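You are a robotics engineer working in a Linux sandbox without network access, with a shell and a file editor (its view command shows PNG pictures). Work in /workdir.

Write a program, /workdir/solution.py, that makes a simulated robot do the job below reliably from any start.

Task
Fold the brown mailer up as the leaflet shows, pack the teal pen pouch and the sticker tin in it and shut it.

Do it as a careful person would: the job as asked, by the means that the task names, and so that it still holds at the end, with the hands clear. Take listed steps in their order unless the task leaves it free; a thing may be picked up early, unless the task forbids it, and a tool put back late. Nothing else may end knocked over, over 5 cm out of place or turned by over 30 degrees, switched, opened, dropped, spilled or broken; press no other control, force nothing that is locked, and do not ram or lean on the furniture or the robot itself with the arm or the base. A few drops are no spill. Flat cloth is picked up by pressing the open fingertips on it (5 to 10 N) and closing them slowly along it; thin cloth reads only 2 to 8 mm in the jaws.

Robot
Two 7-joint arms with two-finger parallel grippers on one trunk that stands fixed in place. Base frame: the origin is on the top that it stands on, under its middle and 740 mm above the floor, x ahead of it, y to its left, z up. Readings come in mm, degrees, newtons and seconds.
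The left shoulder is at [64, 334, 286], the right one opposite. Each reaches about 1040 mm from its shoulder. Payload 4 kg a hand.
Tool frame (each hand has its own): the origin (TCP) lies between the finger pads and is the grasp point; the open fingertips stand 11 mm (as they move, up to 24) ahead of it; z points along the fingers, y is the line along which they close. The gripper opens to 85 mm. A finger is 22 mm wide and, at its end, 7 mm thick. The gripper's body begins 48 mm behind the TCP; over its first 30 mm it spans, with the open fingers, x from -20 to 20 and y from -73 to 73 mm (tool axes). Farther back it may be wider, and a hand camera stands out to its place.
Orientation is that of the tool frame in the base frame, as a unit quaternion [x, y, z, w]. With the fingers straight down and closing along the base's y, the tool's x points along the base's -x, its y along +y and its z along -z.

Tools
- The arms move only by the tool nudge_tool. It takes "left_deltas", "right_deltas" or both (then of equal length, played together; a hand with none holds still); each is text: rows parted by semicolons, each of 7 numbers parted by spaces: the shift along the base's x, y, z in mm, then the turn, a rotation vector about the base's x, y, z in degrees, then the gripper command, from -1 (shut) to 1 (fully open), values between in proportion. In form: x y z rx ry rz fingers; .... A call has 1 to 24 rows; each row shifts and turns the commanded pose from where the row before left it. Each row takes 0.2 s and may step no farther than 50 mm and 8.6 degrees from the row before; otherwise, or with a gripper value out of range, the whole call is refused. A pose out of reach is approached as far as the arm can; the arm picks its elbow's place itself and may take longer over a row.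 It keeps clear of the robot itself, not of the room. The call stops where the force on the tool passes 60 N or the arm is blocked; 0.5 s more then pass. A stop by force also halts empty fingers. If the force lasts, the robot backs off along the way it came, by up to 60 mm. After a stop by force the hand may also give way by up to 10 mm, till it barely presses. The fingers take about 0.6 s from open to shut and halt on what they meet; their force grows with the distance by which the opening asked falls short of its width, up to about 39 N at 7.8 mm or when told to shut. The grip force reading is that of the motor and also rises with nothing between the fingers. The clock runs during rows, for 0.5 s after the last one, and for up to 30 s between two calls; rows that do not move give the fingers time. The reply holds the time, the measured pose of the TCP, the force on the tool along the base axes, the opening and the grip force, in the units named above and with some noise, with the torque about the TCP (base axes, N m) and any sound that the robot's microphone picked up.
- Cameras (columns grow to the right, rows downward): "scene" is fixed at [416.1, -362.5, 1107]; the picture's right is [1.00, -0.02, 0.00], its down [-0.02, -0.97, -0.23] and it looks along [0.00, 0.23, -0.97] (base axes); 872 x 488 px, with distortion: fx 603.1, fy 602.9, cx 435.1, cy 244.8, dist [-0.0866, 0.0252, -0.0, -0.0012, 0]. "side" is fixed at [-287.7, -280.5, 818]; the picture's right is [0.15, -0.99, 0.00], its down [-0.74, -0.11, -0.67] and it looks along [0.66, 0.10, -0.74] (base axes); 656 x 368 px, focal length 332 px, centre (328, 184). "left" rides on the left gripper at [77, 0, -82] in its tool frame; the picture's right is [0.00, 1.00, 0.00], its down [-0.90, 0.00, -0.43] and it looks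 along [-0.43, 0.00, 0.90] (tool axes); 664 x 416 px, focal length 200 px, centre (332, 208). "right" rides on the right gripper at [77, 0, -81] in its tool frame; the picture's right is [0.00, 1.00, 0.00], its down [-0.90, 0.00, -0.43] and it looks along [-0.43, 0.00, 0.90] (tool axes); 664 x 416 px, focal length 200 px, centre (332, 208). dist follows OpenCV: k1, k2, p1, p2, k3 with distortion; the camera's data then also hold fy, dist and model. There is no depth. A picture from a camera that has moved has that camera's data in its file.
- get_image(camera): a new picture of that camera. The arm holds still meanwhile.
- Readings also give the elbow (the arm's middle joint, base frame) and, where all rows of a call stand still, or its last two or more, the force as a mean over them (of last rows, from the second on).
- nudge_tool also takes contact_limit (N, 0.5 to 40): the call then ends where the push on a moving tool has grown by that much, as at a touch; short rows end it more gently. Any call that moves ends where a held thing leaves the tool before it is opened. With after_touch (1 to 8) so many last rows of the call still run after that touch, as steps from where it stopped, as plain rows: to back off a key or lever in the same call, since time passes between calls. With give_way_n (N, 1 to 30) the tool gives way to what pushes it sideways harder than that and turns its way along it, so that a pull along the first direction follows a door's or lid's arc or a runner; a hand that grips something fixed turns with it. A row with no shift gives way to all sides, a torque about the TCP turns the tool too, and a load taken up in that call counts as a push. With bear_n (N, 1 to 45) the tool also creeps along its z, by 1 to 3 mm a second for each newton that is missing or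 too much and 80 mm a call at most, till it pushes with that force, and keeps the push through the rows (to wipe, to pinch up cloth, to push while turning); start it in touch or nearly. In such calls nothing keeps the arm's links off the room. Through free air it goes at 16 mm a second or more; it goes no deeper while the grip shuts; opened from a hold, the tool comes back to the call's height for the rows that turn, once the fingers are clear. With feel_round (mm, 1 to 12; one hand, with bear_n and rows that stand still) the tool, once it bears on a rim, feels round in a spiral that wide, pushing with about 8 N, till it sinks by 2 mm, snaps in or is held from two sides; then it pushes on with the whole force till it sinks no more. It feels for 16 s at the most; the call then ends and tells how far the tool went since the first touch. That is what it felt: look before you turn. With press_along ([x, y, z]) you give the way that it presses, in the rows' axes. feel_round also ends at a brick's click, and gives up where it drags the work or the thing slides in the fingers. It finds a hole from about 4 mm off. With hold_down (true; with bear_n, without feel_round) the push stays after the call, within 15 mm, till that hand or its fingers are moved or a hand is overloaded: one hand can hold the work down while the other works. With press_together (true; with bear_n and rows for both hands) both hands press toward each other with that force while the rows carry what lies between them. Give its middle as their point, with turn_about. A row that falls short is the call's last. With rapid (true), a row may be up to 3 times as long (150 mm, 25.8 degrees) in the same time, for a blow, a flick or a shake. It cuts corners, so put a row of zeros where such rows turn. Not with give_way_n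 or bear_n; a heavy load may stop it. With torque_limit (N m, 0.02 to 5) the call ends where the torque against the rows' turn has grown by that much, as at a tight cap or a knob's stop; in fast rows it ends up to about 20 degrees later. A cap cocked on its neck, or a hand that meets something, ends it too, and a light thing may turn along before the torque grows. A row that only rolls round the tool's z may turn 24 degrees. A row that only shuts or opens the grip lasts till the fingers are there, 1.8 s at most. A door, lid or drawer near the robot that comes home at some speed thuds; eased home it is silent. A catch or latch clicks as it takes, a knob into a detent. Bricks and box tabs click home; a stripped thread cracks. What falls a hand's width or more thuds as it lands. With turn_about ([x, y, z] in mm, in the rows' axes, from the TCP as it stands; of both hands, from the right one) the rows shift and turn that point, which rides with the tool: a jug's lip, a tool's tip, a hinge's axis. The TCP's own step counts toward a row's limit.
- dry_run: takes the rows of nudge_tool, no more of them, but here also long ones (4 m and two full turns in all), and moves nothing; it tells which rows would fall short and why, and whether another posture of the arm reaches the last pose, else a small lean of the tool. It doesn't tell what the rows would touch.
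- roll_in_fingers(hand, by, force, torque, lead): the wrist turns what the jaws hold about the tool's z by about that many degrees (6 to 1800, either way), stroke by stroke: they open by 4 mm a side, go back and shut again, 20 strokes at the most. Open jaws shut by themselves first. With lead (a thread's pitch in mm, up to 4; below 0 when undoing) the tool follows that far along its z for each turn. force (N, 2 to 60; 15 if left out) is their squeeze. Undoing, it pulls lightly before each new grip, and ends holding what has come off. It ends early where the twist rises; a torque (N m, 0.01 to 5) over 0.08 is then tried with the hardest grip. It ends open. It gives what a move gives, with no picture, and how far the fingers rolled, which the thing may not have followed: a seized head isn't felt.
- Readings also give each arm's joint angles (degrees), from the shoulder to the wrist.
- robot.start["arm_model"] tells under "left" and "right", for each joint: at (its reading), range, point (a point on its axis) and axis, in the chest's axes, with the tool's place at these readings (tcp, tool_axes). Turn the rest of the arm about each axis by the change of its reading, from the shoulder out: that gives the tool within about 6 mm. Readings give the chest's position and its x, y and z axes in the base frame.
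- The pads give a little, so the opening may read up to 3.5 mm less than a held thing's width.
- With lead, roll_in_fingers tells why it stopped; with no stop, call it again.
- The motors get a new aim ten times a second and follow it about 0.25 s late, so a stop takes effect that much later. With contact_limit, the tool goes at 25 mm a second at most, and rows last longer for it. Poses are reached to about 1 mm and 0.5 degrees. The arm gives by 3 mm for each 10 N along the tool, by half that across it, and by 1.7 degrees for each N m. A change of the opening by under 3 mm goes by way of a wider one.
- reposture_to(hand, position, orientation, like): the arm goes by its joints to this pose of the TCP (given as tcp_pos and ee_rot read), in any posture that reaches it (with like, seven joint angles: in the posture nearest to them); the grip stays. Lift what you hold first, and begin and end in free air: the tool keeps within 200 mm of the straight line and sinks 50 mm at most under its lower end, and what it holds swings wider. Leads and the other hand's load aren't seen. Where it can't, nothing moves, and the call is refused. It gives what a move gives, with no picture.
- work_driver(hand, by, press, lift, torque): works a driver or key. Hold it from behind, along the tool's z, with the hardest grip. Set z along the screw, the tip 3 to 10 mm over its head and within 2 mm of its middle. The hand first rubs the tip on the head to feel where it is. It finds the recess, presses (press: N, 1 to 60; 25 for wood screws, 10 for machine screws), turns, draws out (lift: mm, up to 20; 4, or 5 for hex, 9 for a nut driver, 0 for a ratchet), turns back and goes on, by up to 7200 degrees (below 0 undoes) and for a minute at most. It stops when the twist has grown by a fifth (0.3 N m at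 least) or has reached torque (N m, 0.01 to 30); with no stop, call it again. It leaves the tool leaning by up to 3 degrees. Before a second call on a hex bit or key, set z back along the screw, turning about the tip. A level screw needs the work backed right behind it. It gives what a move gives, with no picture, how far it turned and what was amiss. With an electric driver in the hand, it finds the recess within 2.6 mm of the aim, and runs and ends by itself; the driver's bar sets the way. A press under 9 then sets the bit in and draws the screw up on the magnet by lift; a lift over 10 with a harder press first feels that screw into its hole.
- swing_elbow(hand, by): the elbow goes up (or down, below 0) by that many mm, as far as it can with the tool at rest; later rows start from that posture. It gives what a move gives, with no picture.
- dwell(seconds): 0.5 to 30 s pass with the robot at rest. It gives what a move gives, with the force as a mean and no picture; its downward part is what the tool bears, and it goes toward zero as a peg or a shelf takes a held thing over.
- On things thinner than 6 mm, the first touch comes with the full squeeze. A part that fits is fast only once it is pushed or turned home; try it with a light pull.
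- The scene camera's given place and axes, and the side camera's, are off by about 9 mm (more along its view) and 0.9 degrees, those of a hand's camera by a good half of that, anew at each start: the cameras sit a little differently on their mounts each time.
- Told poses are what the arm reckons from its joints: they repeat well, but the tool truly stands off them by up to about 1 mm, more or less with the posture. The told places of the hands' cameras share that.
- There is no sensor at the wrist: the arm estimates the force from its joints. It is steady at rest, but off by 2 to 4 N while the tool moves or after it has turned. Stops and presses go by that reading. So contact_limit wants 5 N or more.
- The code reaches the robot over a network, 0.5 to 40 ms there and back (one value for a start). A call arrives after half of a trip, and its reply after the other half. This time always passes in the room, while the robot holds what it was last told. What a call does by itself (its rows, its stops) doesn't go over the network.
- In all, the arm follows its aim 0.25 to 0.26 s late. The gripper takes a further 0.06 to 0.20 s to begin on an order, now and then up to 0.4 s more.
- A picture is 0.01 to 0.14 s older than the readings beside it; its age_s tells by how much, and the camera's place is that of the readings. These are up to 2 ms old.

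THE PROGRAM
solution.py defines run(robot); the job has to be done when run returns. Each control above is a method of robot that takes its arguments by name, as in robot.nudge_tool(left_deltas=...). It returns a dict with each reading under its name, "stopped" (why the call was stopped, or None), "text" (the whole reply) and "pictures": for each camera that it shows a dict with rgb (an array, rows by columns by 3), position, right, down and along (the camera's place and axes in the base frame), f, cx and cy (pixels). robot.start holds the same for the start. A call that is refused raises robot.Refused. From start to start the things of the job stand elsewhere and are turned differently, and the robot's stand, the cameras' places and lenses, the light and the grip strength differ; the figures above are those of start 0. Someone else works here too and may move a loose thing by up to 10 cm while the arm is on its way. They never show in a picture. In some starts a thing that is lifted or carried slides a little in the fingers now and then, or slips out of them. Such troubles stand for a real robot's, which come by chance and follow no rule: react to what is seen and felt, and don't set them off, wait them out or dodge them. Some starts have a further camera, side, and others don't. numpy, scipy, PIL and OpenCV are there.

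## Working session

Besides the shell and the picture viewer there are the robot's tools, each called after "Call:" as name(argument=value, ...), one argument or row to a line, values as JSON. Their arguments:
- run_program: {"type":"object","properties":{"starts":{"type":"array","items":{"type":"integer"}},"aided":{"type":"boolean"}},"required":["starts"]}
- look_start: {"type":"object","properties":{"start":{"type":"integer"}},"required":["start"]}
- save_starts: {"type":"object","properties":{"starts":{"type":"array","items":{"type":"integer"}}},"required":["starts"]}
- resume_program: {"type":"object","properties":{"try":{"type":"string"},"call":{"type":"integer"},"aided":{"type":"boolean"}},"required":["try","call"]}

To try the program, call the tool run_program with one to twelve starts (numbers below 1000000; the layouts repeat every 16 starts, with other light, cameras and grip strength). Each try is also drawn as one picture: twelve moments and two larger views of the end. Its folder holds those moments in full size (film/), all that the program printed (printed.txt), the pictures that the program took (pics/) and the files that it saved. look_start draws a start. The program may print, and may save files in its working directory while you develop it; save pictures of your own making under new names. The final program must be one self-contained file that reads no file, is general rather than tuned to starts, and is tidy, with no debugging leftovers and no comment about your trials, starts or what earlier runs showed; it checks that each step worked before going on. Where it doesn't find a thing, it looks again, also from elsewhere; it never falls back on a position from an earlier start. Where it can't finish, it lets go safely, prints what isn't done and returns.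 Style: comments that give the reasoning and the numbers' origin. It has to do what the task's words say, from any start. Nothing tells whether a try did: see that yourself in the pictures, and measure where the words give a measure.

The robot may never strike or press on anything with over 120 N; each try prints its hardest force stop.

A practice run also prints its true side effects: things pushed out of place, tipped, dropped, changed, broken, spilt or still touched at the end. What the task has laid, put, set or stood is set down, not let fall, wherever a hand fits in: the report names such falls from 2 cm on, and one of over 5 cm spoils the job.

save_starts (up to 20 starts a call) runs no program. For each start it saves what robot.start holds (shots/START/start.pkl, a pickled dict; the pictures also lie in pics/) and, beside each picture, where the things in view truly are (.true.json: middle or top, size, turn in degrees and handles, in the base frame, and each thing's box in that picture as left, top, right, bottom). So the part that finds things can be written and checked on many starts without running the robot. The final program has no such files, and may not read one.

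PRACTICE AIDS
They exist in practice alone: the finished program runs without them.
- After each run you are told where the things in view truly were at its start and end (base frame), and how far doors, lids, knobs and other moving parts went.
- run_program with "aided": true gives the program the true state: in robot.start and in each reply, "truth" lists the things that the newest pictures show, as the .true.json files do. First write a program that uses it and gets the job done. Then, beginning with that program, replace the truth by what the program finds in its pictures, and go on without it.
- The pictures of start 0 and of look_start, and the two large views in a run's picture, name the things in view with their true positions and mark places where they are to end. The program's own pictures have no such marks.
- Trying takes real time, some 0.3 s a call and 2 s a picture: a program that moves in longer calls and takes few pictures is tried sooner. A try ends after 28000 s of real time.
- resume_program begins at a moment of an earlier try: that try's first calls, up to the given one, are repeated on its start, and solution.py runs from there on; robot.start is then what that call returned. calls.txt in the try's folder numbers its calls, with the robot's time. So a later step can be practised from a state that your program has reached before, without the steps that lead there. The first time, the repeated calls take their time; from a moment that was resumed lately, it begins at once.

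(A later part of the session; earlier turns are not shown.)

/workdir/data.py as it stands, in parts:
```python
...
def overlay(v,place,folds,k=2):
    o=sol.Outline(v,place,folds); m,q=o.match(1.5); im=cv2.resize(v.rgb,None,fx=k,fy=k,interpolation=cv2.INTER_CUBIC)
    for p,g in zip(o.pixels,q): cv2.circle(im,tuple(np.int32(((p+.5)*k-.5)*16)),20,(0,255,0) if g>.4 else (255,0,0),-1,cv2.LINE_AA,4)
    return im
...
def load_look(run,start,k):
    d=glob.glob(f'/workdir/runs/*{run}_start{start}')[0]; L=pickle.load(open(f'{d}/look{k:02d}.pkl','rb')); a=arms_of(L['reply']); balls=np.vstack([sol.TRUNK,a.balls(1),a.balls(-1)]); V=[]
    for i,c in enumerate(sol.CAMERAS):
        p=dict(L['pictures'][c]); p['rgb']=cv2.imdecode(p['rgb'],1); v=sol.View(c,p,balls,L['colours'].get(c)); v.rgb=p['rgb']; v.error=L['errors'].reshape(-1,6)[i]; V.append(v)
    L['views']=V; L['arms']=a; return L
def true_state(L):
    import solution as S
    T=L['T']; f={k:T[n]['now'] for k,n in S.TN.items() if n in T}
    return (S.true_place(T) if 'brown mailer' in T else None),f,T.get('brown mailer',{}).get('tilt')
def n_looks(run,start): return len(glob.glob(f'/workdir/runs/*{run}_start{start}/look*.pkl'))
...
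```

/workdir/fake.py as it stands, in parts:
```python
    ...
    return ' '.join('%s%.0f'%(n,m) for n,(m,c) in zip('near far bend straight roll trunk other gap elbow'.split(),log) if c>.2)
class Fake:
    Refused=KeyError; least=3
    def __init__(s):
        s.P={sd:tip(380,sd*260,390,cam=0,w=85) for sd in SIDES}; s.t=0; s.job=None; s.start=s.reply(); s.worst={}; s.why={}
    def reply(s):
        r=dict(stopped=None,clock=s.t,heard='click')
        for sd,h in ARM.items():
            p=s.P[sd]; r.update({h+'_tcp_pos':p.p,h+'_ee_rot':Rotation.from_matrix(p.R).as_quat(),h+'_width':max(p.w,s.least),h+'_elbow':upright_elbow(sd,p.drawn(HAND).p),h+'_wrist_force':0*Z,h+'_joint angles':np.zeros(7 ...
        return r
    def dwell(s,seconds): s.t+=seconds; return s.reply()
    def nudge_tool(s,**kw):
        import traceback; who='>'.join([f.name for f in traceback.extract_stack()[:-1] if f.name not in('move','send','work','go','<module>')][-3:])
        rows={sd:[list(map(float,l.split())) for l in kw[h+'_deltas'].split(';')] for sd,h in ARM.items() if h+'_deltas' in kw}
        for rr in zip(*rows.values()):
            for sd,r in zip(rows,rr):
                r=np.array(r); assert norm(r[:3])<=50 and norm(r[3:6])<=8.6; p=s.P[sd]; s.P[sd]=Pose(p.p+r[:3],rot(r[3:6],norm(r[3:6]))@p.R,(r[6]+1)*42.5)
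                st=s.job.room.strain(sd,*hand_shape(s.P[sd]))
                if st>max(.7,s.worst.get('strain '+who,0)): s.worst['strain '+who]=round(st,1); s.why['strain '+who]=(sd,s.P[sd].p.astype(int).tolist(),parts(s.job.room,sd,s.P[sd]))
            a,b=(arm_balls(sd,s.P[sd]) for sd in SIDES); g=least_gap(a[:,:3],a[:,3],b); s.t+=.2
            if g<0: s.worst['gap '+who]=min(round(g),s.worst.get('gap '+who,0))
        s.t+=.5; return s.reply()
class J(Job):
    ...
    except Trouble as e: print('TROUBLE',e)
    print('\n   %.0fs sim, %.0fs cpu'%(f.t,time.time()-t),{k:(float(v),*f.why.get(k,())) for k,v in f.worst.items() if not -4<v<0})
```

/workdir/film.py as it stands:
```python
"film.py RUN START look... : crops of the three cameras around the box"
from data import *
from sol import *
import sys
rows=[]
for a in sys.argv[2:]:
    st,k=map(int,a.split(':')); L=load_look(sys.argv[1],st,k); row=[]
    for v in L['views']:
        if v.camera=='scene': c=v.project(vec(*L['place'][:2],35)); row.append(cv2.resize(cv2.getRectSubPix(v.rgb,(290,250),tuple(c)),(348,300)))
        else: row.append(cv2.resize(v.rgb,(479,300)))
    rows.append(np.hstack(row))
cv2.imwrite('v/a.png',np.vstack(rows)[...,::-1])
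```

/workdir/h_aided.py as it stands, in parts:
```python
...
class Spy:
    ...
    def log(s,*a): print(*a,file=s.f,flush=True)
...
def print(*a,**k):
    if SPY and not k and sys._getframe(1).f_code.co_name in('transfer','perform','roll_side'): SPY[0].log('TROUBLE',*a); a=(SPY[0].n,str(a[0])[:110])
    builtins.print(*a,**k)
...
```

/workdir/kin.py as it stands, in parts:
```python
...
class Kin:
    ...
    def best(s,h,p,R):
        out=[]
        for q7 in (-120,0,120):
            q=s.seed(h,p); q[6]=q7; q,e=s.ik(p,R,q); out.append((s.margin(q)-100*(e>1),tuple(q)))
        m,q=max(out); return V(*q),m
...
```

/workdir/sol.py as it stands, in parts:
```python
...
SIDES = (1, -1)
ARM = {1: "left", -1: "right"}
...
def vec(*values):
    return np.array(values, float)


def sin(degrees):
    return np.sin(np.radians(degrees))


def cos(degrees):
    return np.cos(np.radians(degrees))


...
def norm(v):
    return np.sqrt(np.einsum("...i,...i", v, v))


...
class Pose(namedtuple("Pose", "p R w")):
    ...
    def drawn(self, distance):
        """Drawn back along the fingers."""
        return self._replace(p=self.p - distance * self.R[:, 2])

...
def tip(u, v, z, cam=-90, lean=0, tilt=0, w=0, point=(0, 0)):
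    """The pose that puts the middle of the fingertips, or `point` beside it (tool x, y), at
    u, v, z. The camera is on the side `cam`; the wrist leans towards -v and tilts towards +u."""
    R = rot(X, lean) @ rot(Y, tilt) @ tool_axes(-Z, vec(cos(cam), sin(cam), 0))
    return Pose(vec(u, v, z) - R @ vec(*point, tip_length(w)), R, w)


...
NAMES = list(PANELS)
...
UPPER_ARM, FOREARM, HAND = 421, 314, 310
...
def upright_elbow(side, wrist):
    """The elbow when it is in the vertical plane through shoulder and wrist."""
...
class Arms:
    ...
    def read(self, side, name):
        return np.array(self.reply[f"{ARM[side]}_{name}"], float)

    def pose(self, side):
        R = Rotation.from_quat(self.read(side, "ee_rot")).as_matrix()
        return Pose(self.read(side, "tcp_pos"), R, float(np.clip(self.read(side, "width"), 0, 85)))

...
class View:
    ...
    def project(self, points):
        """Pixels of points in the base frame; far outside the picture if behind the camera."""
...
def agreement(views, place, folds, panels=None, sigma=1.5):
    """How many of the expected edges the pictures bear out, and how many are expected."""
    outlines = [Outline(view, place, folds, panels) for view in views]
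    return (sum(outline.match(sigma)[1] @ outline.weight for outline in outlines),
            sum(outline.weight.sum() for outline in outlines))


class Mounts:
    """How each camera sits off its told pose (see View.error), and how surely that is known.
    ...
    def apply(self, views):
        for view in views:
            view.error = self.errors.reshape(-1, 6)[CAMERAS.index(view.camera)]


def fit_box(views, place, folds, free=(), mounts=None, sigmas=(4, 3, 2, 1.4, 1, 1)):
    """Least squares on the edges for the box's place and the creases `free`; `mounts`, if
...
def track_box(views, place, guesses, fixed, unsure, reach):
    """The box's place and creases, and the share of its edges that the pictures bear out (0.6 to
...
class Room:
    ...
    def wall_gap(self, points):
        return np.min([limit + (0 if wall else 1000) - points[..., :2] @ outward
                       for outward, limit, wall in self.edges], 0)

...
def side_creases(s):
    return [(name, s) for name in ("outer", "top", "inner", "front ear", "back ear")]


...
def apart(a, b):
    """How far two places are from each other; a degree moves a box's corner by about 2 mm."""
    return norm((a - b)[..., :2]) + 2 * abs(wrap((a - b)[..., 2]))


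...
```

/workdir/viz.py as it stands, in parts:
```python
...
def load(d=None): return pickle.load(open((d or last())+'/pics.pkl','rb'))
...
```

```bash
cd /workdir && python3 - <<'E'
import re
s=open('fake.py').read()
s=s.replace('''class Fake:
    Refused=KeyError; least=3
    def __init__(s):
        s.P={sd:tip(380,sd*260,390,cam=0,w=85) for sd in SIDES};''','''import kin
def follow(sd,q,pose):
    k=kin.K[ARM[sd]]
    for part in (.25,.33,.5,1,1):
        t,S,P,A=k.fk(q); e=np.r_[(pose.p-t)/300,Rotation.from_matrix(pose.R@S.T).as_rotvec()]; J=np.r_[np.cross(A,t-P).T/300,A.T]
        q=q+part*np.degrees(J.T@np.linalg.solve(J@J.T+1e-5*np.eye(6),e))
    return q
def elbow_of(sd,q): return kin.K[ARM[sd]].fk(q)[2][3]
def swing(sd,q,pose,by):
    k=kin.K[ARM[sd]]; z0=elbow_of(sd,q)[2]
    for _ in range(80):
        t,S,P,A=k.fk(q); n=np.linalg.svd(np.r_[np.cross(A,t-P).T/300,A.T])[2][-1]
        c=max((q+2*n,q-2*n),key=lambda c:elbow_of(sd,c)[2])
        if elbow_of(sd,c)[2]<=P[3][2]+.01 or P[3][2]>z0+by: break
        q=follow(sd,c,pose)
    return q
REC=[]
class Fake:
    Refused=KeyError; least=3
    def swing_elbow(s,hand,by):
        sd=1 if hand=='left' else -1; s.q[sd]=swing(sd,s.q[sd],s.P[sd],by); s.swings+=1; return s.reply()
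    def reposture_to(s,hand,position,orientation,like):
        sd=1 if hand=='left' else -1; s.q[sd]=swing(sd,kin.K[hand].best(hand,s.P[sd].p,s.P[sd].R)[0],s.P[sd],500); print(' REPOSTURE',sd,end=''); return s.reply()
    def __init__(s):
        s.P={sd:tip(380,sd*260,390,cam=0,w=85) for sd in SIDES}; s.swings=0; s.q={sd:swing(sd,kin.K[h].best(h,s.P[sd].p,s.P[sd].R)[0],s.P[sd],500) for sd,h in ARM.items()};''')
s=s.replace("r=dict(stopped=None,clock=s.t,heard='click')","r=dict(stopped=None,clock=s.t,heard='click',arm_model=kin.M)")
s=s.replace("h+'_elbow':upright_elbow(sd,p.drawn(HAND).p)","h+'_elbow':elbow_of(sd,s.q[sd])").replace("h+'_joint angles':np.zeros(7)","h+'_joint angles':s.q[sd]")
s=s.replace("                st=s.job.room.strain","""                s.q[sd]=follow(sd,s.q[sd],s.P[sd]); el=elbow_of(sd,s.q[sd]); g=s.job.room.wall_gap(el); REC.append((sd,who,s.P[sd],el,s.q[sd],g))
                if g<min(105,s.worst.get('WALL '+who,999)): s.worst['WALL '+who]=round(g); s.why['WALL '+who]=(sd,round(s.job.room.wall_gap(upright_elbow(sd,s.P[sd].drawn(HAND).p))))
                st=s.job.room.strain""")
s=s.replace("    print('\\n   %.0fs sim, %.0fs cpu'%(f.t,time.time()-t)","    pickle.dump(REC,open('/tmp/rec%d.pkl'%i,'wb')); REC.clear()\n    print('\\n   %.0fs sim, %.0fs cpu, %d swings'%(f.t,time.time()-t,f.swings)")
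open('fake.py','w').write(s)
E
./mk; python3 -c "
import pickle,sol,numpy as np
from sol import *
R=pickle.load(open('rooms2.pkl','rb'))
for i in range(16): print(i,[(np.round(o).astype(int).tolist(),int(l)) for o,l,w in R[i][0].edges if w and l<700])
"; time ./fk "1 13" "9 2"
```

```text
0 [([0, 1], 448)]
1 [([0, 1], 448), ([-1, 0], 448)]
2 [([-1, 0], 448), ([0, -1], 448)]
3 [([0, 1], 552), ([-1, 0], 423)]
4 [([0, 1], 552), ([-1, 0], 448)]
5 [([0, 1], 648), ([-1, 0], 448)]
6 [([0, 1], 600), ([-1, 0], 503), ([0, -1], 680)]
7 [([0, 1], 696), ([-1, 0], 495)]
8 [([-1, 0], 504)]
9 [([0, 1], 448), ([-1, 0], 463)]
10 [([0, 1], 648), ([-1, 0], 447)]
11 [([0, 1], 448), ([-1, 0], 448)]
12 [([-1, 0], 447)]
13 [([0, 1], 448), ([-1, 0], 448)]
14 [([0, -1], 448)]
15 [([0, 1], 656), ([-1, 0], 455)]

 1 T0.2 S 12 [324 -60 100] S 8 [348 -60 90] S 6 [312 -140 100] T0.0 T0.0 534s sim, 33s cpu, 4 swings {'WALL bend_side>lift_flap>sweep': (81.0, 1, 174), 'WALL raise_back_wall>roll_side>bend_side': (31.0, 1, 166), 'WALL raise_back_wall>roll_side>lock_side': (-37.0, 1, 161), 'WALL pick>travel>go_to': (102.0, 1, 173), 'WALL transfer>transfer>pick': (102.0, 1, 173), 'WALL put>travel>go_to': (96.0, 1, 162), 'WALL reach>travel>go_to': (79.0, 1, 212)}
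 13 T0.3 S 12 [324 -60 100] S 8 [348 -60 90] S 6 [312 -140 100] T0.0 T0.0 528s sim, 31s cpu, 1 swings {'WALL bend_side>lift_flap>sweep': (78.0, 1, 175), 'WALL raise_back_wall>roll_side>bend_side': (27.0, 1, 166), 'WALL raise_back_wall>roll_side>lock_side': (-39.0, 1, 161), 'WALL pick>travel>go_to': (97.0, 1, 173), 'WALL transfer>transfer>pick': (97.0, 1, 173), 'WALL put>travel>go_to': (91.0, 1, 162), 'WALL reach>travel>go_to': (75.0, 1, 212)}
 9 T0.7 S 12 [312 -60 80] S 10 [324 60 90] S 8 [300 40 70] S 6 [312 -140 100] T0.0 T0.0 550s sim, 38s cpu, 4 swings {'WALL reach>travel>go_to': (18.0, 1, 175), 'WALL bend_side>lift_flap>sweep': (31.0, 1, 118), 'WALL roll_side>bend_side>lift_flap': (86.0, 1, 139), 'WALL raise_back_wall>roll_side>bend_side': (25.0, 1, 130), 'WALL raise_back_wall>roll_side>lock_side': (-58.0, 1, 115)}
 2 T0.9 S 12 [408 240 100] S 9 [408 240 80] T0.0 S 4 [324 160 80] T0.0 526s sim, 38s cpu, 7 swings {'strain perform>prepare>slide': (1.1, -1, [148, -73, 22], 'gap-1'), 'WALL reach>travel>go_to': (81.0, -1, 224)}
real	1m16.057s
user	2m10.895s
sys	0m6.948s
```

```bash
cd /workdir && ./mk h_aided.py && ./lo 054 318 319 | cut -c1-400; cat tr.py | head -30
```

```text
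#### 318
3 front wall:
    TRANSFER r tin 0.7 1 y5 lean-15 [ 37 -138 290] [ 535 -120 120] L5 mv53 ; L7 mv7 ; L9 ERR[-2.5, -0.3, -0.0] ; L10 front=88(88) fe+=-13(-14) fe-=-13(-16);
75 left back ear: L11 ERR[-2.8, -2.0, 0.2] fe+=-13(-4); L12 fe+=-13(-3); L13 fe+=-13(-3); L14 be+=10(0);
    TROUBLE fold the left back ear: the box does not look as it should L15 mv8 ERR[2.5, -5.0, -0.2] fe+=-13(-3);
112 left back ear: L17 fe+=-13(-3); L18 be+=21(11);
    TROUBLE fold the left back ear: the box does not look as it should L19 mv5 ERR[1.0, -3.2, -0.2] fe+=-13(-3);
136 left back ear: L21 fe+=-13(-3);
    TROUBLE fold the left back ear: the box does not look as it should L23 mv6 ERR[1.2, -3.4, 0.1] fe+=-13(-3);
160 left back ear:
#### 319
3 front wall: L3 front=12(11); L4 front=90(90) fe+=-21(-22) fe-=-21(-22);
27 left back ear:
    TRANSFER pouch 1.3 -1 y-45 lean30 [ 187 -294 189] [ 290 -540 120]
    TRANSFER r tin 0.4 1 y-5 lean15 [270 238 80] [325 510 30] L12 be+=14(15); L13 be+=85(84);
94 right back ear: L15 be-=13(0); L16 be-=86(83);
117 front ears: L18 mv5 fe+=91(93) fe-=88(88);
137 raise the back wall: L20 back=91(91) be-=90(88); L21 mv8 i+=-0(8); L22 mv5 t+=43(49) i+=24(18) fe-=88(97); {209 click, click} L23 o+=90(90) t+=93(90) i+=86(90) be-=86(88);
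212 right side: L24 back=85(93); L25 back=85(95); L26 back=85(95) be+=90(90); L27 back=85(95); L28 back=85(95) o-=4(0) i-=-0(11); L29 back=85(95) t-=48(47) i-=21(20); {271 click, click} L30 o-=90(90) t-=93(90) i-=86(90);
274 pack the pen pouch: L31 be-=90(90);
    TRANSFER pouch 0 -1 y0 lean0 [ 287 -537 119] [ 311 -143 189] L33 back=85(95);
    TROUBLE pen pouch: the box does not look as it should
    TRANSFER pouch 0 -1 y0 lean0 [ 285 -536 118] [ 309 -142 189] L37 back=85(95);
    TROUBLE pen pouch: the box does not look as it should
    TRANSFER pouch 0 -1 y0 lean0 [ 283 -534 118] [ 309 -142 189] L41 back=85(94);
    TROUBLE pen pouch: the box does not look as it should
    TRANSFER pouch 0 -1 y0 lean0 [ 282 -532 119] [ 309 -142 189] L45 back=85(94);
    TROUBLE pen pouch: the box does not look as it should
    TRANSFER pouch 0 -1 y0 lean0 [ 281 -530 118] [ 309 -142 189] L49 back=85(95);
    TROUBLE pen pouch: the box does not look as it should
    TRANSFER pouch 0 -1 y0 lean0 [ 279 -528 118] [ 309 -142 189] L53 back=85(94);
    TROUBLE pen pouch: the box does not look as it should
    TRANSFER pouch 0 -1 y0 lean0 [ 278 -526 119] [ 309 -142 189] L57 back=85(95);
    TROUBLE pen pouch: the box does not look as it should
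    TRANSFER pouch 0 -1 y0 lean0 [ 276 -525 118] [ 309 -142 189] L61 back=85(95);
    TROUBLE pen pouch: the box does not look as it should
    TRANSFER pouch 0 -1 y-4 lean12 [ 273 -523 118] [ 309 -142 189] L67 front=84(85);
483 pack the sticker tin:
    TRANSFER r tin 0 1 y0 lean0 [324 511 0] [ 308 -143 99]
512 crease the tuck flap: L76 lid=1(0) tuck=38(38);
537 wings in: L78 mv15 lid=60(62) tuck=28(26) w+=88(92) w-=88(89);
559 shut the lid: L80 ERR[-5.5, -1.5, -0.2] ; L81 ERR[-5.7, -1.5, -0.3] ;
"tr.py RUN func first,last : the moving hand's trace in each visit of a function"
import sys,glob,re
run,fn,a,b=sys.argv[1],sys.argv[2],*map(int,sys.argv[3].split(','))
for f in sorted(glob.glob(f'/workdir/runs/{run}_start*/log.txt')):
    seq=[]; err=''
    for l in list(open(f))+['x x x']:
        if l[0].isdigit() and fn in l.split()[2]: seq.append(l); continue
        if seq:
            h=re.search(r' ([lr])\*',seq[min(a,len(seq)-1)])[1]
            print(f.split('start')[1][:-8],seq[0].split()[0],h,err,' | '.join(re.search(h+r'\*?\[(.*?w\d+)',s)[1].replace('] F[',' F').replace(']','') for s in seq[a:b+1]),''.join(seq).count('click')*'C'); seq=[]
        m=re.search(r'err (\[.*?\])',l)
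        if m: err=re.sub(r'\s+',' ',m[1])
```

```bash
cd /workdir && cat > e.py <<'E'
from data import *
from sol import *
import sys
rows=[]
for a in sys.argv[2:]:
    st,k=map(int,a.split(':')); L=load_look(sys.argv[1],st,k); V=L['views']
    tp,tf,_=true_state(L)
    place,folds,share=track_box(V,L['place'],[L['folds']],[],(),120)
    print(a,L['by'],'%.2f'%share,place-tp,[tuple(np.round(agreement([v],place,folds))) for v in V],'true state',[tuple(np.round(agreement([v],tp,{**L['folds'],**tf}))) for v in V]); print(L['errors'].reshape(3,6))
    row=[]
    for v in V:
        im=overlay(v,place,folds)
        if v.camera=='scene': c=v.project(vec(*L['place'][:2],35))*2; row.append(cv2.resize(cv2.getRectSubPix(im,(700,624),tuple(c)),(560,500),interpolation=cv2.INTER_AREA))
        else: row.append(cv2.resize(im[:,100:-100],(678,500),interpolation=cv2.INTER_AREA))
    rows.append(np.hstack(row))
cv2.imwrite('v/a.png',np.vstack(rows)[...,::-1])
E
cp e.py ov.py; python3 ov.py 054 318:14 319:33 | sed 's/np.float64//g'
```

```text
318:14 lift_flap>measure>measure 0.42 [ 0.4 -2.4 -0.6] [((30.0), (45.0)), ((42.0), (108.0)), ((45.0), (105.0))] true state [((28.0), (46.0)), ((33.0), (106.0)), ((29.0), (105.0))]
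[[  3.5  -2.3 -19.   -0.1   0.3   0. ]
 [ -2.2  -0.8   2.5  -0.1   0.8  -0.4]
 [ -3.7  -4.5   0.4   0.5   0.4  -0.5]]
319:33 confirm>measure>measure 0.38 [ 0.8 -1.  -0.1] [((13.0), (46.0)), ((40.0), (75.0)), ((63.0), (162.0))] true state [((41.0), (52.0)), ((48.0), (73.0)), ((51.0), (156.0))]
[[ 3.5 -3.1 -6.2  0.8 -0.2  0.4]
 [ 3.1 -0.3  4.2  0.2 -0.4 -0.2]
 [ 3.5  0.8 11.8 -0.5 -0.  -0.3]]
```

View /workdir/v/a.png

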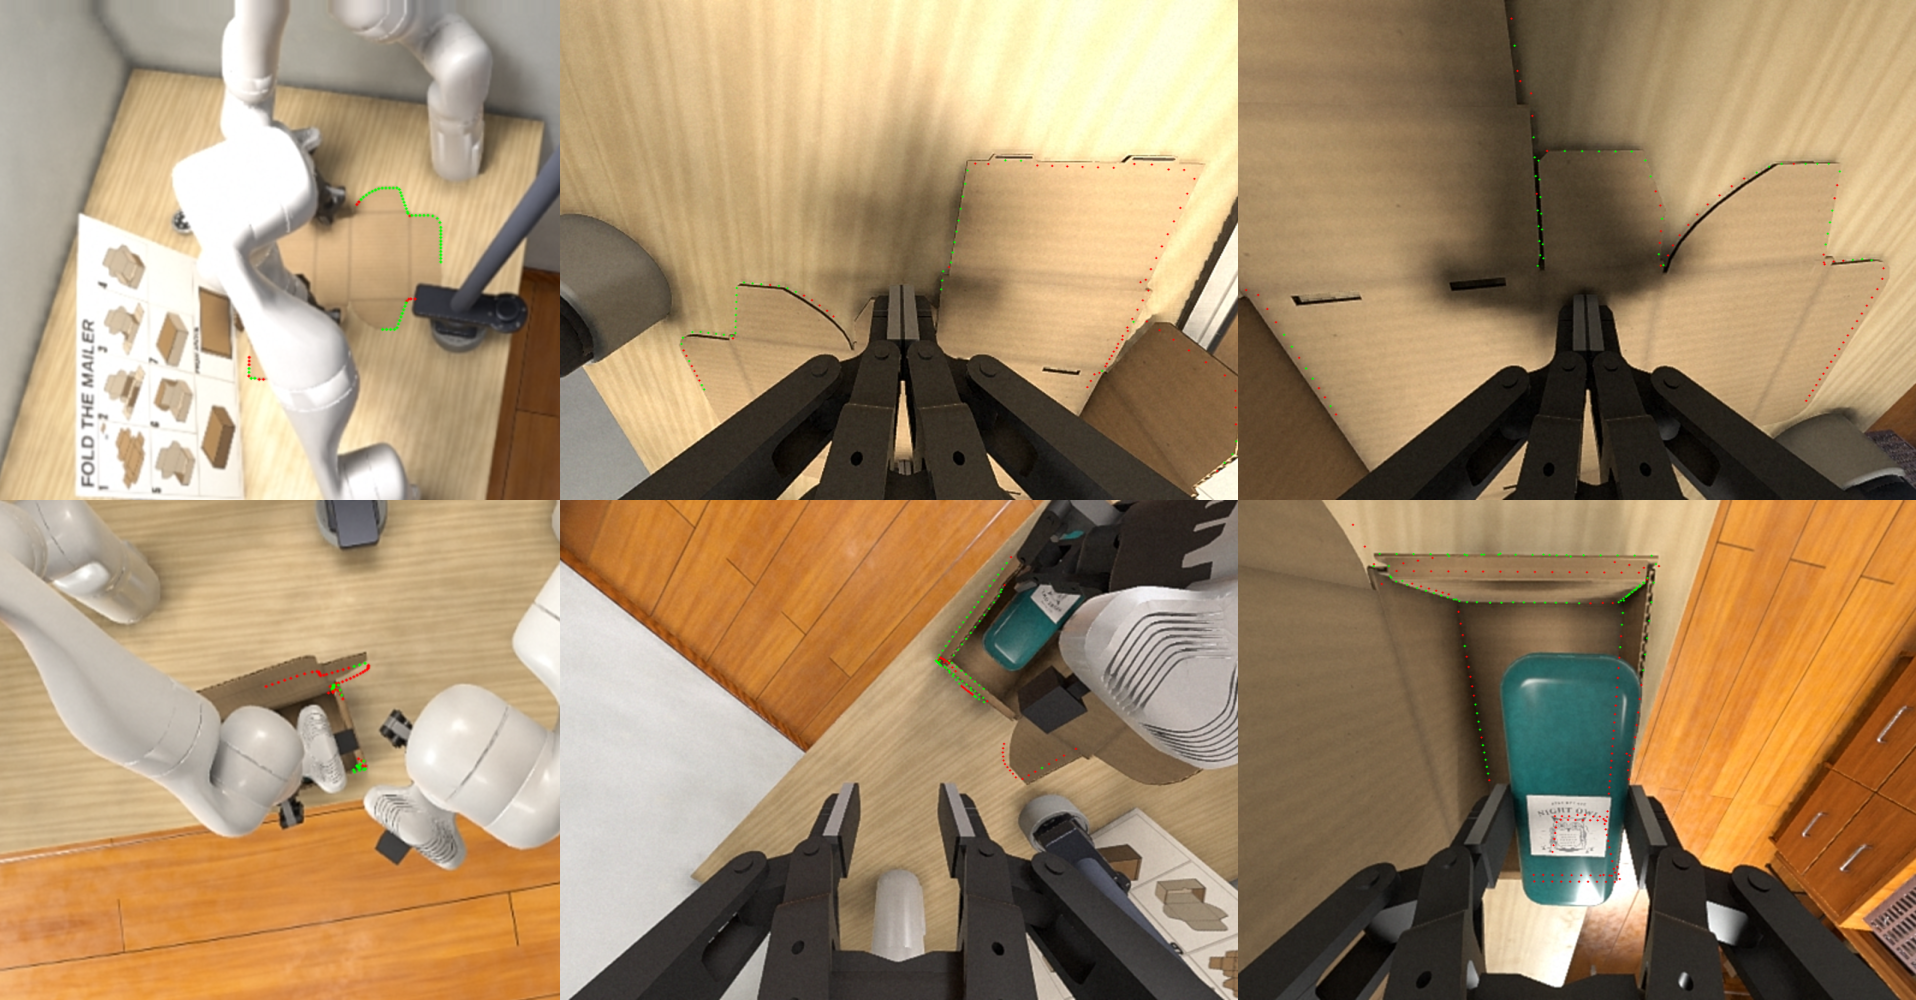

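```bash
cd /workdir && cat > cal.py <<'E'
from data import *
from sol import *
import sys,copy,time
for a in sys.argv[1:]:
    run,st=a.split(':'); st=int(st); d=glob.glob(f'runs/{run}_start{st}')[0]
    m0=Mounts(); vars(m0).update(pickle.load(open(sorted(glob.glob(d+'/state*.pkl'))[0],'rb'))[3])
    M=[m0,copy.deepcopy(m0),copy.deepcopy(m0)]; E=[[],[],[]]; t0=time.time()
    for k in range(2,min(60,n_looks(run,st)+1)):
        L=pickle.load(open(f'{d}/look{k:02d}.pkl','rb'))
        if 'measure' not in L['by'] or L['reply']['left_width']//10==5 or L['reply']['right_width']//10==5: continue
        L=load_look(run,st,k); V=L['views']; tp,tf,tilt=true_state(L)
        if tp is None or tilt>2: continue
        folds={**L['folds'],**tf}; fixed=[n for s in SIDES for n in side_creases(s) if folds['inner',s]>80]; free=[n for n in NAMES if abs(folds[n])>4 and n not in fixed]
        for i,m in enumerate(M):
            m.apply(V); learn=i==2 or i==1 and folds['back']<20 and folds['front ear',1]<20
            p,f=fit_box(V,tp,folds,free,m if learn else None,(4,2.5,1.7,1.2,1)); fo,ex=agreement(V,p,f); E[i].append([*(p-tp),fo/(ex+20)])
    print(a,len(E[0]),*['| rms %.1f max %.1f yaw %.1f share %.2f min %.2f'%(np.sqrt((e[:,:2]**2).sum(1).mean()),norm(e[:,:2]).max(),abs(e[:,2]).max(),e[:,3].mean(),e[:,3].min()) for e in map(np.array,E)],'%.0fs'%(time.time()-t0),flush=True)
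E
(python3 cal.py 054:318 054:212 054:222 054:306 > /tmp/c1 & python3 cal.py 054:319 054:309 054:310 054:305 > /tmp/c2; wait; cat /tmp/c1 /tmp/c2)
```

```text
054:318 18 | rms 2.3 max 5.2 yaw 0.6 share 0.59 min 0.42 | rms 1.2 max 2.8 yaw 0.4 share 0.68 min 0.58 | rms 1.2 max 2.8 yaw 0.4 share 0.68 min 0.58 11s
054:212 37 | rms 1.4 max 3.1 yaw 0.8 share 0.61 min 0.49 | rms 0.7 max 1.4 yaw 0.4 share 0.68 min 0.50 | rms 0.7 max 1.4 yaw 0.3 share 0.68 min 0.51 23s
054:222 43 | rms 1.0 max 2.0 yaw 0.4 share 0.64 min 0.44 | rms 0.6 max 1.2 yaw 0.3 share 0.69 min 0.49 | rms 0.6 max 1.2 yaw 0.3 share 0.69 min 0.49 28s
054:306 35 | rms 0.8 max 2.1 yaw 0.5 share 0.65 min 0.46 | rms 0.9 max 2.2 yaw 0.4 share 0.68 min 0.48 | rms 0.9 max 2.2 yaw 0.3 share 0.68 min 0.49 21s
054:319 23 | rms 1.0 max 2.0 yaw 0.4 share 0.65 min 0.46 | rms 0.7 max 1.2 yaw 0.3 share 0.67 min 0.49 | rms 0.7 max 1.1 yaw 0.3 share 0.67 min 0.50 15s
054:309 36 | rms 1.6 max 3.1 yaw 0.7 share 0.63 min 0.44 | rms 1.2 max 1.7 yaw 0.4 share 0.67 min 0.47 | rms 1.1 max 1.7 yaw 0.3 share 0.68 min 0.48 23s
054:310 40 | rms 1.4 max 3.0 yaw 0.7 share 0.61 min 0.44 | rms 1.3 max 2.1 yaw 0.5 share 0.67 min 0.49 | rms 1.2 max 2.1 yaw 0.4 share 0.68 min 0.49 27s
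054:305 21 | rms 2.0 max 2.9 yaw 0.3 share 0.65 min 0.45 | rms 1.5 max 2.4 yaw 0.3 share 0.69 min 0.51 | rms 1.6 max 2.4 yaw 0.3 share 0.70 min 0.55 13s
```

```bash
cd /workdir && cat > e.py <<'E'
from data import *
from sol import *
import sys,copy,time
rng=np.random.default_rng(0); out=[]
for a in sys.argv[1:]:
    run,st=a.split(':'); st=int(st); d=glob.glob(f'runs/{run}_start{st}')[0]
    for k in range(2,min(60,n_looks(run,st)+1)):
        L=pickle.load(open(f'{d}/look{k:02d}.pkl','rb'))
        if 'measure' not in L['by']: continue
        L=load_look(run,st,k); V=L['views']; tp,tf,tilt=true_state(L)
        if tp is None or tilt>2: continue
        folds={**L['folds'],**tf}; fixed=[n for s in SIDES for n in side_creases(s) if folds['inner',s]>80]; free=[n for n in NAMES if abs(folds[n])>4 and n not in fixed]
        for _ in range(3):
            a_=rng.uniform(0,360); r=rng.uniform(20,100); st0=tp+vec(r*cos(a_),r*sin(a_),rng.uniform(-15,15)*(rng.random()<.6))
            p,f=fit_box(V,st0,folds,free,None,(7, 5, 3.5, 2.5, 1.7, 1.2, 1)); fo,ex=agreement(V,p,f)
            if apart(p,tp)>10: out.append((fo/(ex+20),apart(p,st0),apart(p,tp)))
o=np.array(out); print(len(o),np.percentile(o[:,0],[50,90,97,99,100]).round(2).tolist(),(o[:,1]<10).sum(),np.percentile(o[o[:,1]<10,0],[50,90,97,99,100]).round(2).tolist())
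E
(python3 e.py 054:318 054:212 054:222 > /tmp/c1 & python3 e.py 054:319 054:309 054:310 > /tmp/c2; wait; cat /tmp/c1 /tmp/c2); ./lo 054 212 | cut -c1-400 | tail -8; python3 tr.py 054 lock_side 8,14 | cut -c1-330
```

```text
320 [0.15, 0.25, 0.31, 0.34, 0.4] 235 [0.14, 0.23, 0.28, 0.32, 0.35]
378 [0.16, 0.27, 0.33, 0.39, 0.47] 252 [0.15, 0.24, 0.29, 0.33, 0.34]
292 pack the pen pouch: L32 be+=90(90) w-=8(0) t-=80(90) i-=99(90);
    TRANSFER pouch 0 -1 y-4 lean12 [ 269 -416 74] [320 160 170] L34 back=84(93) t-=80(90) i-=99(90); L36 front=84(86) back=84(93) t-=80(90) i-=99(90); L37 back=84(93) t-=80(90) i-=99(90);
315 pack the sticker tin: L38 w-=8(0) t-=80(90) i-=99(90);
    TRANSFER r tin 0 1 y-4 lean12 [322 477 30] [317 161 81] L40 w-=8(0) t-=80(90) i-=99(90);
    SIGHT 41 sticker tin True expected [317.7 161 81.3] seen [313.7 165 -7 ] true ([320, 161, 34], 35, 0) L42 w-=8(0) t-=80(90) i-=99(90); L43 w-=8(0) t-=80(90) i-=99(90);
343 crease the tuck flap: L44 back=84(92) w-=8(0) t-=80(90) i-=99(90); L45 lid=-2(0) tuck=38(34) w-=8(0) t-=80(90) i-=100(90);
368 wings in: L46 w-=8(0) t-=80(90) i-=100(90); L47 mv11 lid=62(64) tuck=29(16) w+=88(88) w-=88(85) t-=80(90);
390 shut the lid: L48 tuck=29(16) t-=80(90) i-=100(90); L49 ERR[-5.8, 1.0, 0.9] lid=96(88) w+=89(74) t-=80(90) i-=100(90); L50 ERR[-5.5, 0.9, 0.9] w+=89(77) t-=80(90) i-=100(90);
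212 189 r [2.5 2.6 0.6] -90 -6 12 F-4 -6 1 w21 | -91 -5 14 F-2 -4 1 w19 | -91 -5 14 F-3 -4 1 w20 | -93 -5 16 F-3 -5 2 w16 | -96 -5 14 F-2 -5 2 w10 | -96 -5 12 F-2 -5 2 w10 | -95 -5 12 F-1 -4 2 w36 
212 211 r [3.2 0.7 0.8] -91 -4 13 F-3 -4 2 w19 | -94 -4 14 F-2 -6 1 w14 | -95 -4 14 F-0 -6 3 w9 | -95 -4 11 F-1 -5 3 w9 | -96 -4 11 F-2 -5 2 w36 | -95 -4 77 F-2 -6 -0 w36 | -94 -3 77 F-2 -5 0 w0 CC
212 273 l [-1.6 -0. -0.2] 88 -4 12 F-3 -3 2 w24 | 91 -5 14 F-3 -2 0 w20 | 93 -5 14 F-3 -2 0 w16 | 96 -5 14 F-0 -4 1 w9 | 96 -4 12 F-1 -1 2 w9 | 95 -5 12 F-2 -2 2 w36 | 96 -5 78 F-3 -2 0 w36 CC
222 210 r [-0.6 0.4 0. ] -89 -5 14 F-2 -1 4 w26 | -91 -5 15 F-1 -0 3 w21 | -94 -5 16 F-1 -0 2 w15 | -96 -5 15 F-2 -1 2 w9 | -95 -5 12 F-4 -1 -0 w10 | -96 -5 12 F-4 -0 1 w36 | -96 -5 78 F-2 -2 -1 w36 CC
222 273 l [-1.5 -1.2 0.3] 92 -5 13 F0 6 1 w17 | 91 -5 15 F3 7 -1 w19 | 95 -6 15 F5 7 1 w9 | 95 -5 15 F4 6 -1 w9 | 95 -5 15 F5 7 1 w9 | 96 -5 12 F5 6 2 w9 | 94 -5 12 F0 6 1 w36 CC
305 204 l [-1.8 1.5 -0.2]  
306 196 l [-1.3 -1.1 -0.1] 88 -6 15 F5 -4 -1 w26 | 91 -5 15 F4 -4 -4 w23 | 92 -5 16 F4 -3 -2 w19 | 97 -6 17 F5 -3 -0 w9 | 96 -5 12 F9 -3 -9 w9 | 96 -5 12 F6 -3 -6 w36 | 95 -5 78 F6 -4 -8 w36 CC
306 246 r [-0.1 -0.4 -0.1] -94 -4 13 F0 4 -3 w12 | -94 -4 14 F4 3 -4 w14 | -95 -4 14 F7 1 -4 w9 | -95 -4 11 F6 2 -4 w9 | -96 -4 11 F5 2 -2 w36 | -96 -3 78 F4 3 -5 w36 | -93 -4 77 F3 4 -3 w0 CC
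309 177 l [-1.6 1.3 -0.2] 88 -5 13 F-2 -1 -1 w25 | 91 -5 13 F-1 -2 -1 w19 | 93 -5 14 F-2 -1 -1 w14 | 95 -6 14 F-1 -2 1 w9 | 95 -5 11 F-2 -0 -1 w9 | 95 -5 12 F1 -1 -1 w36 | 95 -5 78 F-1 -2 0 w36 CC
309 240 r [-2.8 1.1 0.1] -89 -5 13 F-4 0 -1 w24 | -88 -5 13 F-5 0 -2 w24 | -90 -5 14 F-6 1 -3 w19 | -92 -5 15 F-6 0 -2 w14 | -93 -5 15 F-6 -0 -2 w14 | -94 -5 15 F-5 -1 1 w9 | -95 -5 11 F-6 0 -2 w9 CC
310 203 l [-2.7 -2.1 0.5] 85 -5 18 F1 4 4 w39 | 88 -5 11 F2 5 4 w29 | 88 -5 11 F5 3 3 w29 | 89 -6 12 F4 4 0 w26 | 91 -6 14 F2 4 0 w23 | 94 -6 14 F4 4 0 w17 | 96 -6 14 F5 4 1 w10 CC
310 270 r [ 0.5 1.7 -0.3] -89 -6 13 F2 0 3 w24 | -90 -6 15 F2 -1 2 w19 | -94 -6 15 F3 -0 2 w13 | -95 -6 14 F3 -1 2 w9 | -95 -5 12 F1 -1 3 w10 | -95 -6 13 F1 0 3 w36 | -95 -6 79 F2 1 3 w36 CC
313 205 l [-1.3 -2.4 -0.1]  
317 174 l [ 0.9 -0.7 -0.5]  
317 220 l [ 2. -0.8 -0.1]  
317 265 l [ 2.1 -1.3 -0.1]  
319 194 l [ 0.3 0.7 -0.3] 90 -5 13 F-7 3 3 w22 | 92 -4 13 F-7 2 3 w18 | 96 -4 14 F-5 2 4 w10 | 96 -4 10 F-3 1 3 w10 | 96 -4 11 F-2 3 4 w36 | 96 -5 77 F-2 2 1 w36 | 94 -4 77 F-2 2 2 w0 CC
319 256 r [ 1. -0.7 -0.8] -90 -6 13 F2 8 -2 w22 | -92 -6 14 F2 8 -2 w16 | -95 -6 13 F-0 8 -2 w9 | -95 -6 11 F-3 7 -3 w10 | -95 -6 12 F-3 7 -1 w37 | -95 -5 77 F-2 7 -3 w37 | -93 -5 77 F-3 8 -1 w0 CC
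```

```bash
cd /workdir && W=170 ./lg 054 212 224 234; W=170 ./lg 054 212 286 295;  for s in 222 306 309 310 319; do grep -h "click" runs/054_start$s/log.txt | cut -c1-150; done; ./lo 054 222 306 309 310 | grep -o "t[+-]=[0-9]*(90) i[+-]=[0-9]*" | tr '\n' ';'
```

```text
224 430s roll_side>lock_side l[96 33 20] F[-2 -2 0] w3 r*[-95 -4 77] F[-2 -6 -0] w36
225 431s lock_side>press l[96 33 21] F[-2 -2 0] w3 r*[-94 -3 77] F[-2 -5 0] w0
226 433s lock_side>press l[96 33 20] F[-2 -4 -2] w3 r*[-92 -4 67] F[-5 3 38] w0 | heard: click, click
227 434s roll_side>lock_side l[96 33 20] F[-2 -3 1] w3 r*[-94 -4 139] F[-1 -3 -0] w0
228 435s raise_back_wall>let_go l*[96 33 21] F[-2 -3 1] w27 r[-94 -4 139] F[-2 -4 1] w0
229 436s raise_back_wall>let_go l*[98 -3 82] F[-2 -2 0] w27 r[-94 -4 139] F[-2 -3 1] w0
LOOK 24 [343  37  91] moved 2 err [ 1.5 -0.4  1. ] be-=90(90) w-=8(0) o-=90(90) t-=82(90) i-=98(90)
===== fold the left side
PLAN +1[324 160  80] -1 +1 +1 +1 +1 +1
233 443s travel>go_to l[98 -5 81] F[-2 -2 1] w27 r*[-197 -7 260] F[-1 -5 1] w40
234 448s travel>go_to l*[-31 -56 106] F[-1 -2 0] w34 r[-197 -7 260] F[-1 -4 2] w40
LOOK 25 [339  38  91] moved 5 err [-2.6  0.2  0.4] back=83(96) w-=8(0) t-=82(90)
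286 526s roll_side>lock_side l*[95 -5 12] F[-2 -2 2] w36 r[-95 -6 29] F[-2 -7 10] w10
287 527s roll_side>lock_side l*[96 -5 78] F[-3 -2 0] w36 r[-95 -6 29] F[-2 -6 10] w10
288 528s lock_side>press l*[93 -5 78] F[-3 -3 1] w0 r[-95 -6 29] F[-2 -7 10] w10
289 530s lock_side>press l*[93 -5 67] F[-3 5 42] w0 r[-95 -6 29] F[-1 -8 10] w10 | heard: click, click
290 531s roll_side>lock_side l*[93 -5 140] F[-3 -2 1] w0 r[-95 -6 29] F[-2 -8 10] w10
291 533s fold_other_side>let_go l[93 -5 140] F[-4 -2 2] w0 r*[-95 -6 30] F[-1 -6 2] w33
292 534s fold_other_side>let_go l[93 -5 140] F[-3 -2 2] w0 r*[-96 -16 97] F[0 -7 2] w33
LOOK 31 [322 159  81] moved 1 err [-0.7 -0.8  0.3] o+=90(90) t+=87(90) i+=92(90) w-=8(0) t-=80(90) i-=99(90)
===== pack the pen pouch
PLAN +1[322 159  81] +1 +1 +1 +1
222 420s roll_side>lock_side l[92 30 22] F[5 4 6] w3 r*[-95 -5 12] F[-4 -1 -0] w10 | heard: click, click
290 509s lock_side>press l*[87 -6 61] F[-3 7 17] w0 r[-92 -6 28] F[-3 -1 4] w10 | heard: click, click
208 398s roll_side>lock_side l*[96 -5 12] F[9 -3 -9] w9 r[-92 31 21] F[4 3 1] w3 | heard: click, click
261 464s lock_side>press l[95 -4 29] F[7 -3 4] w10 r*[-92 -3 66] F[-4 5 21] w0 | heard: click, click
188 346s roll_side>lock_side l*[95 -6 14] F[-1 -2 1] w9 r[-94 32 21] F[-4 -2 1] w3 | heard: click, click
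254 433s roll_side>lock_side l[95 -8 27] F[-1 -1 2] w10 r*[-95 -5 11] F[-6 0 -2] w9 | heard: click, click
218 395s roll_side>lock_side l*[96 -5 12] F[2 4 -1] w10 r[-90 31 20] F[-6 2 4] w3 | heard: click, click
286 489s lock_side>press l[96 -4 27] F[4 2 6] w10 r*[-92 -6 66] F[-1 8 37] w0 | heard: click, click
209 378s lock_side>press l*[92 -5 66] F[-1 9 35] w0 r[-94 33 21] F[-6 7 7] w3 | heard: click, click
271 463s lock_side>press l[96 -2 28] F[-4 4 6] w10 r*[-92 -6 66] F[-3 15 41] w0 | heard: click, click
t-=94(90) i-=86;t+=92(90) i+=88;t+=95(90) i+=85;t-=93(90) i-=87;t+=94(90) i+=86;t-=93(90) i-=86;t+=93(90) i+=86;t-=92(90) i-=88;
```

```bash
cd /workdir && python3 - <<'E'
import pickle,glob,re
for st,k in ((212,31),(222,40)):
    L=pickle.load(open(f'runs/054_start{st}/look{k}.pkl','rb'))
    for n in ('brown mailer','left wall top','left inner wall'): print(L['T'].get(n))
import collections
for f in sorted(glob.glob('runs/0[345]*/log.txt')):
    t=open(f).read()
    if 'click' not in t: continue
    print(f[5:-8].replace('start',''),[ [int(x) for x in dict.fromkeys(re.findall(r' t\%s=(\d+)\(90\)'%s,t))] for s in '+-'],end='; ')
E
```

```text
{'name': 'brown mailer', 'centre': [323.0, 160.0, 2.0], 'size': [196.0, 113.0, 3.0], 'yaw': 81.0, 'tilt': 0, 'foot_top_z': [0.0, 3.0]}
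{'name': 'brown mailer left wall top', 'centre': [308.0, 66.0, 65.0], 'moves': 'turns', 'axis': [-0.99, 0.16, 0.0], 'pivot': [307.0, 63.0, 65.0], 'now': 80.5, 'shut_open': [90.0, 0.0]}
{'name': 'brown mailer left inner wall', 'centre': [308.0, 70.0, 35.0], 'handles': [[309.0, 70.0, 11.0]], 'moves': 'turns', 'axis': [-0.99, 0.16, 0.0], 'pivot': [308.0, 69.0, 66.0], 'now': 98.8, 'shut_open': [90.0, 0.0]}
{'name': 'brown mailer', 'centre': [372.0, -197.0, 2.0], 'size': [196.0, 113.0, 3.0], 'yaw': 91.0, 'tilt': 0, 'foot_top_z': [0.0, 3.0]}
{'name': 'brown mailer left wall top', 'centre': [373.0, -292.0, 64.0], 'moves': 'turns', 'axis': [-1.0, -0.01, 0.0], 'pivot': [373.0, -296.0, 65.0], 'now': 92.7, 'shut_open': [90.0, 0.0]}
{'name': 'brown mailer left inner wall', 'centre': [373.0, -288.0, 33.0], 'handles': [[373.0, -288.0, 10.0]], 'moves': 'turns', 'axis': [-1.0, -0.01, 0.0], 'pivot': [373.0, -289.0, 64.0], 'now': 86.7, 'shut_open': [90.0, 0.0]}
031_0 [[], []]; 031_4 [[], []]; 032_0 [[], []]; 032_10 [[], []]; 032_12 [[], []]; 032_7 [[], []]; 034_10 [[], []]; 036_0 [[82], [92]]; 036_10 [[85], [88]]; 036_12 [[94], [86]]; 036_3 [[], [94]]; 036_7 [[90], [81]]; 037_3 [[], []]; 040_1 [[93], [94]]; 040_109 [[92], [94]]; 040_11 [[], [93, 94]]; 040_111 [[93], [93]]; 040_2 [[95], [93]]; 040_5 [[92], [94]]; 040_6 [[94], [92]]; 040_8 [[94], [93]]; 040_9 [[94], [94]]; 046_11 [[], []]; 047_11 [[], []]; 052_208 [[93], [95]]; 052_211 [[94], [93]]; 052_212 [[], []]; 052_215 [[94], [93]]; 052_216 [[94], [92]]; 052_217 [[92], [94]]; 052_219 [[93], [94]]; 052_220 [[93], [92]]; 053_218 [[93], [92]]; 054_212 [[87], [82, 80]]; 054_222 [[92], [94]]; 054_306 [[95], [93]]; 054_309 [[94], [93]]; 054_310 [[93], [92]]; 054_319 [[93], [93]]; 
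```

```bash
cd /workdir && W=150 ./lg 054 212 201 210; python3 film.py 054 212:24 212:31 222:30
```

```text
201 386s roll_side>lock_side l[92 36 21] F[-2 -2 1] w3 r*[-96 -5 14] F[-2 -5 2] w10
202 388s roll_side>lock_side l[92 36 21] F[-2 -2 1] w3 r*[-96 -5 12] F[-2 -5 2] w10
203 389s roll_side>lock_side l[92 36 21] F[-2 -2 1] w3 r*[-95 -5 12] F[-1 -4 2] w36
204 390s roll_side>lock_side l[92 36 21] F[-2 -2 1] w3 r*[-95 -5 78] F[-4 -4 -0] w36
205 391s lock_side>press l[92 36 21] F[-2 -2 2] w3 r*[-93 -5 78] F[-3 -4 1] w0
206 393s lock_side>press l[91 35 21] F[-4 -4 1] w3 r*[-90 -5 55] F[1 -5 7] w0
207 394s roll_side>lock_side l[92 36 20] F[-2 -3 2] w3 r*[-93 -5 141] F[-4 -4 1] w0
LOOK 23 [344  38  91] moved 35 err [3.2 0.7 0.8] back=83(93) be+=88(88) w-=8(0) t-=75(80) i-=104(100)
```

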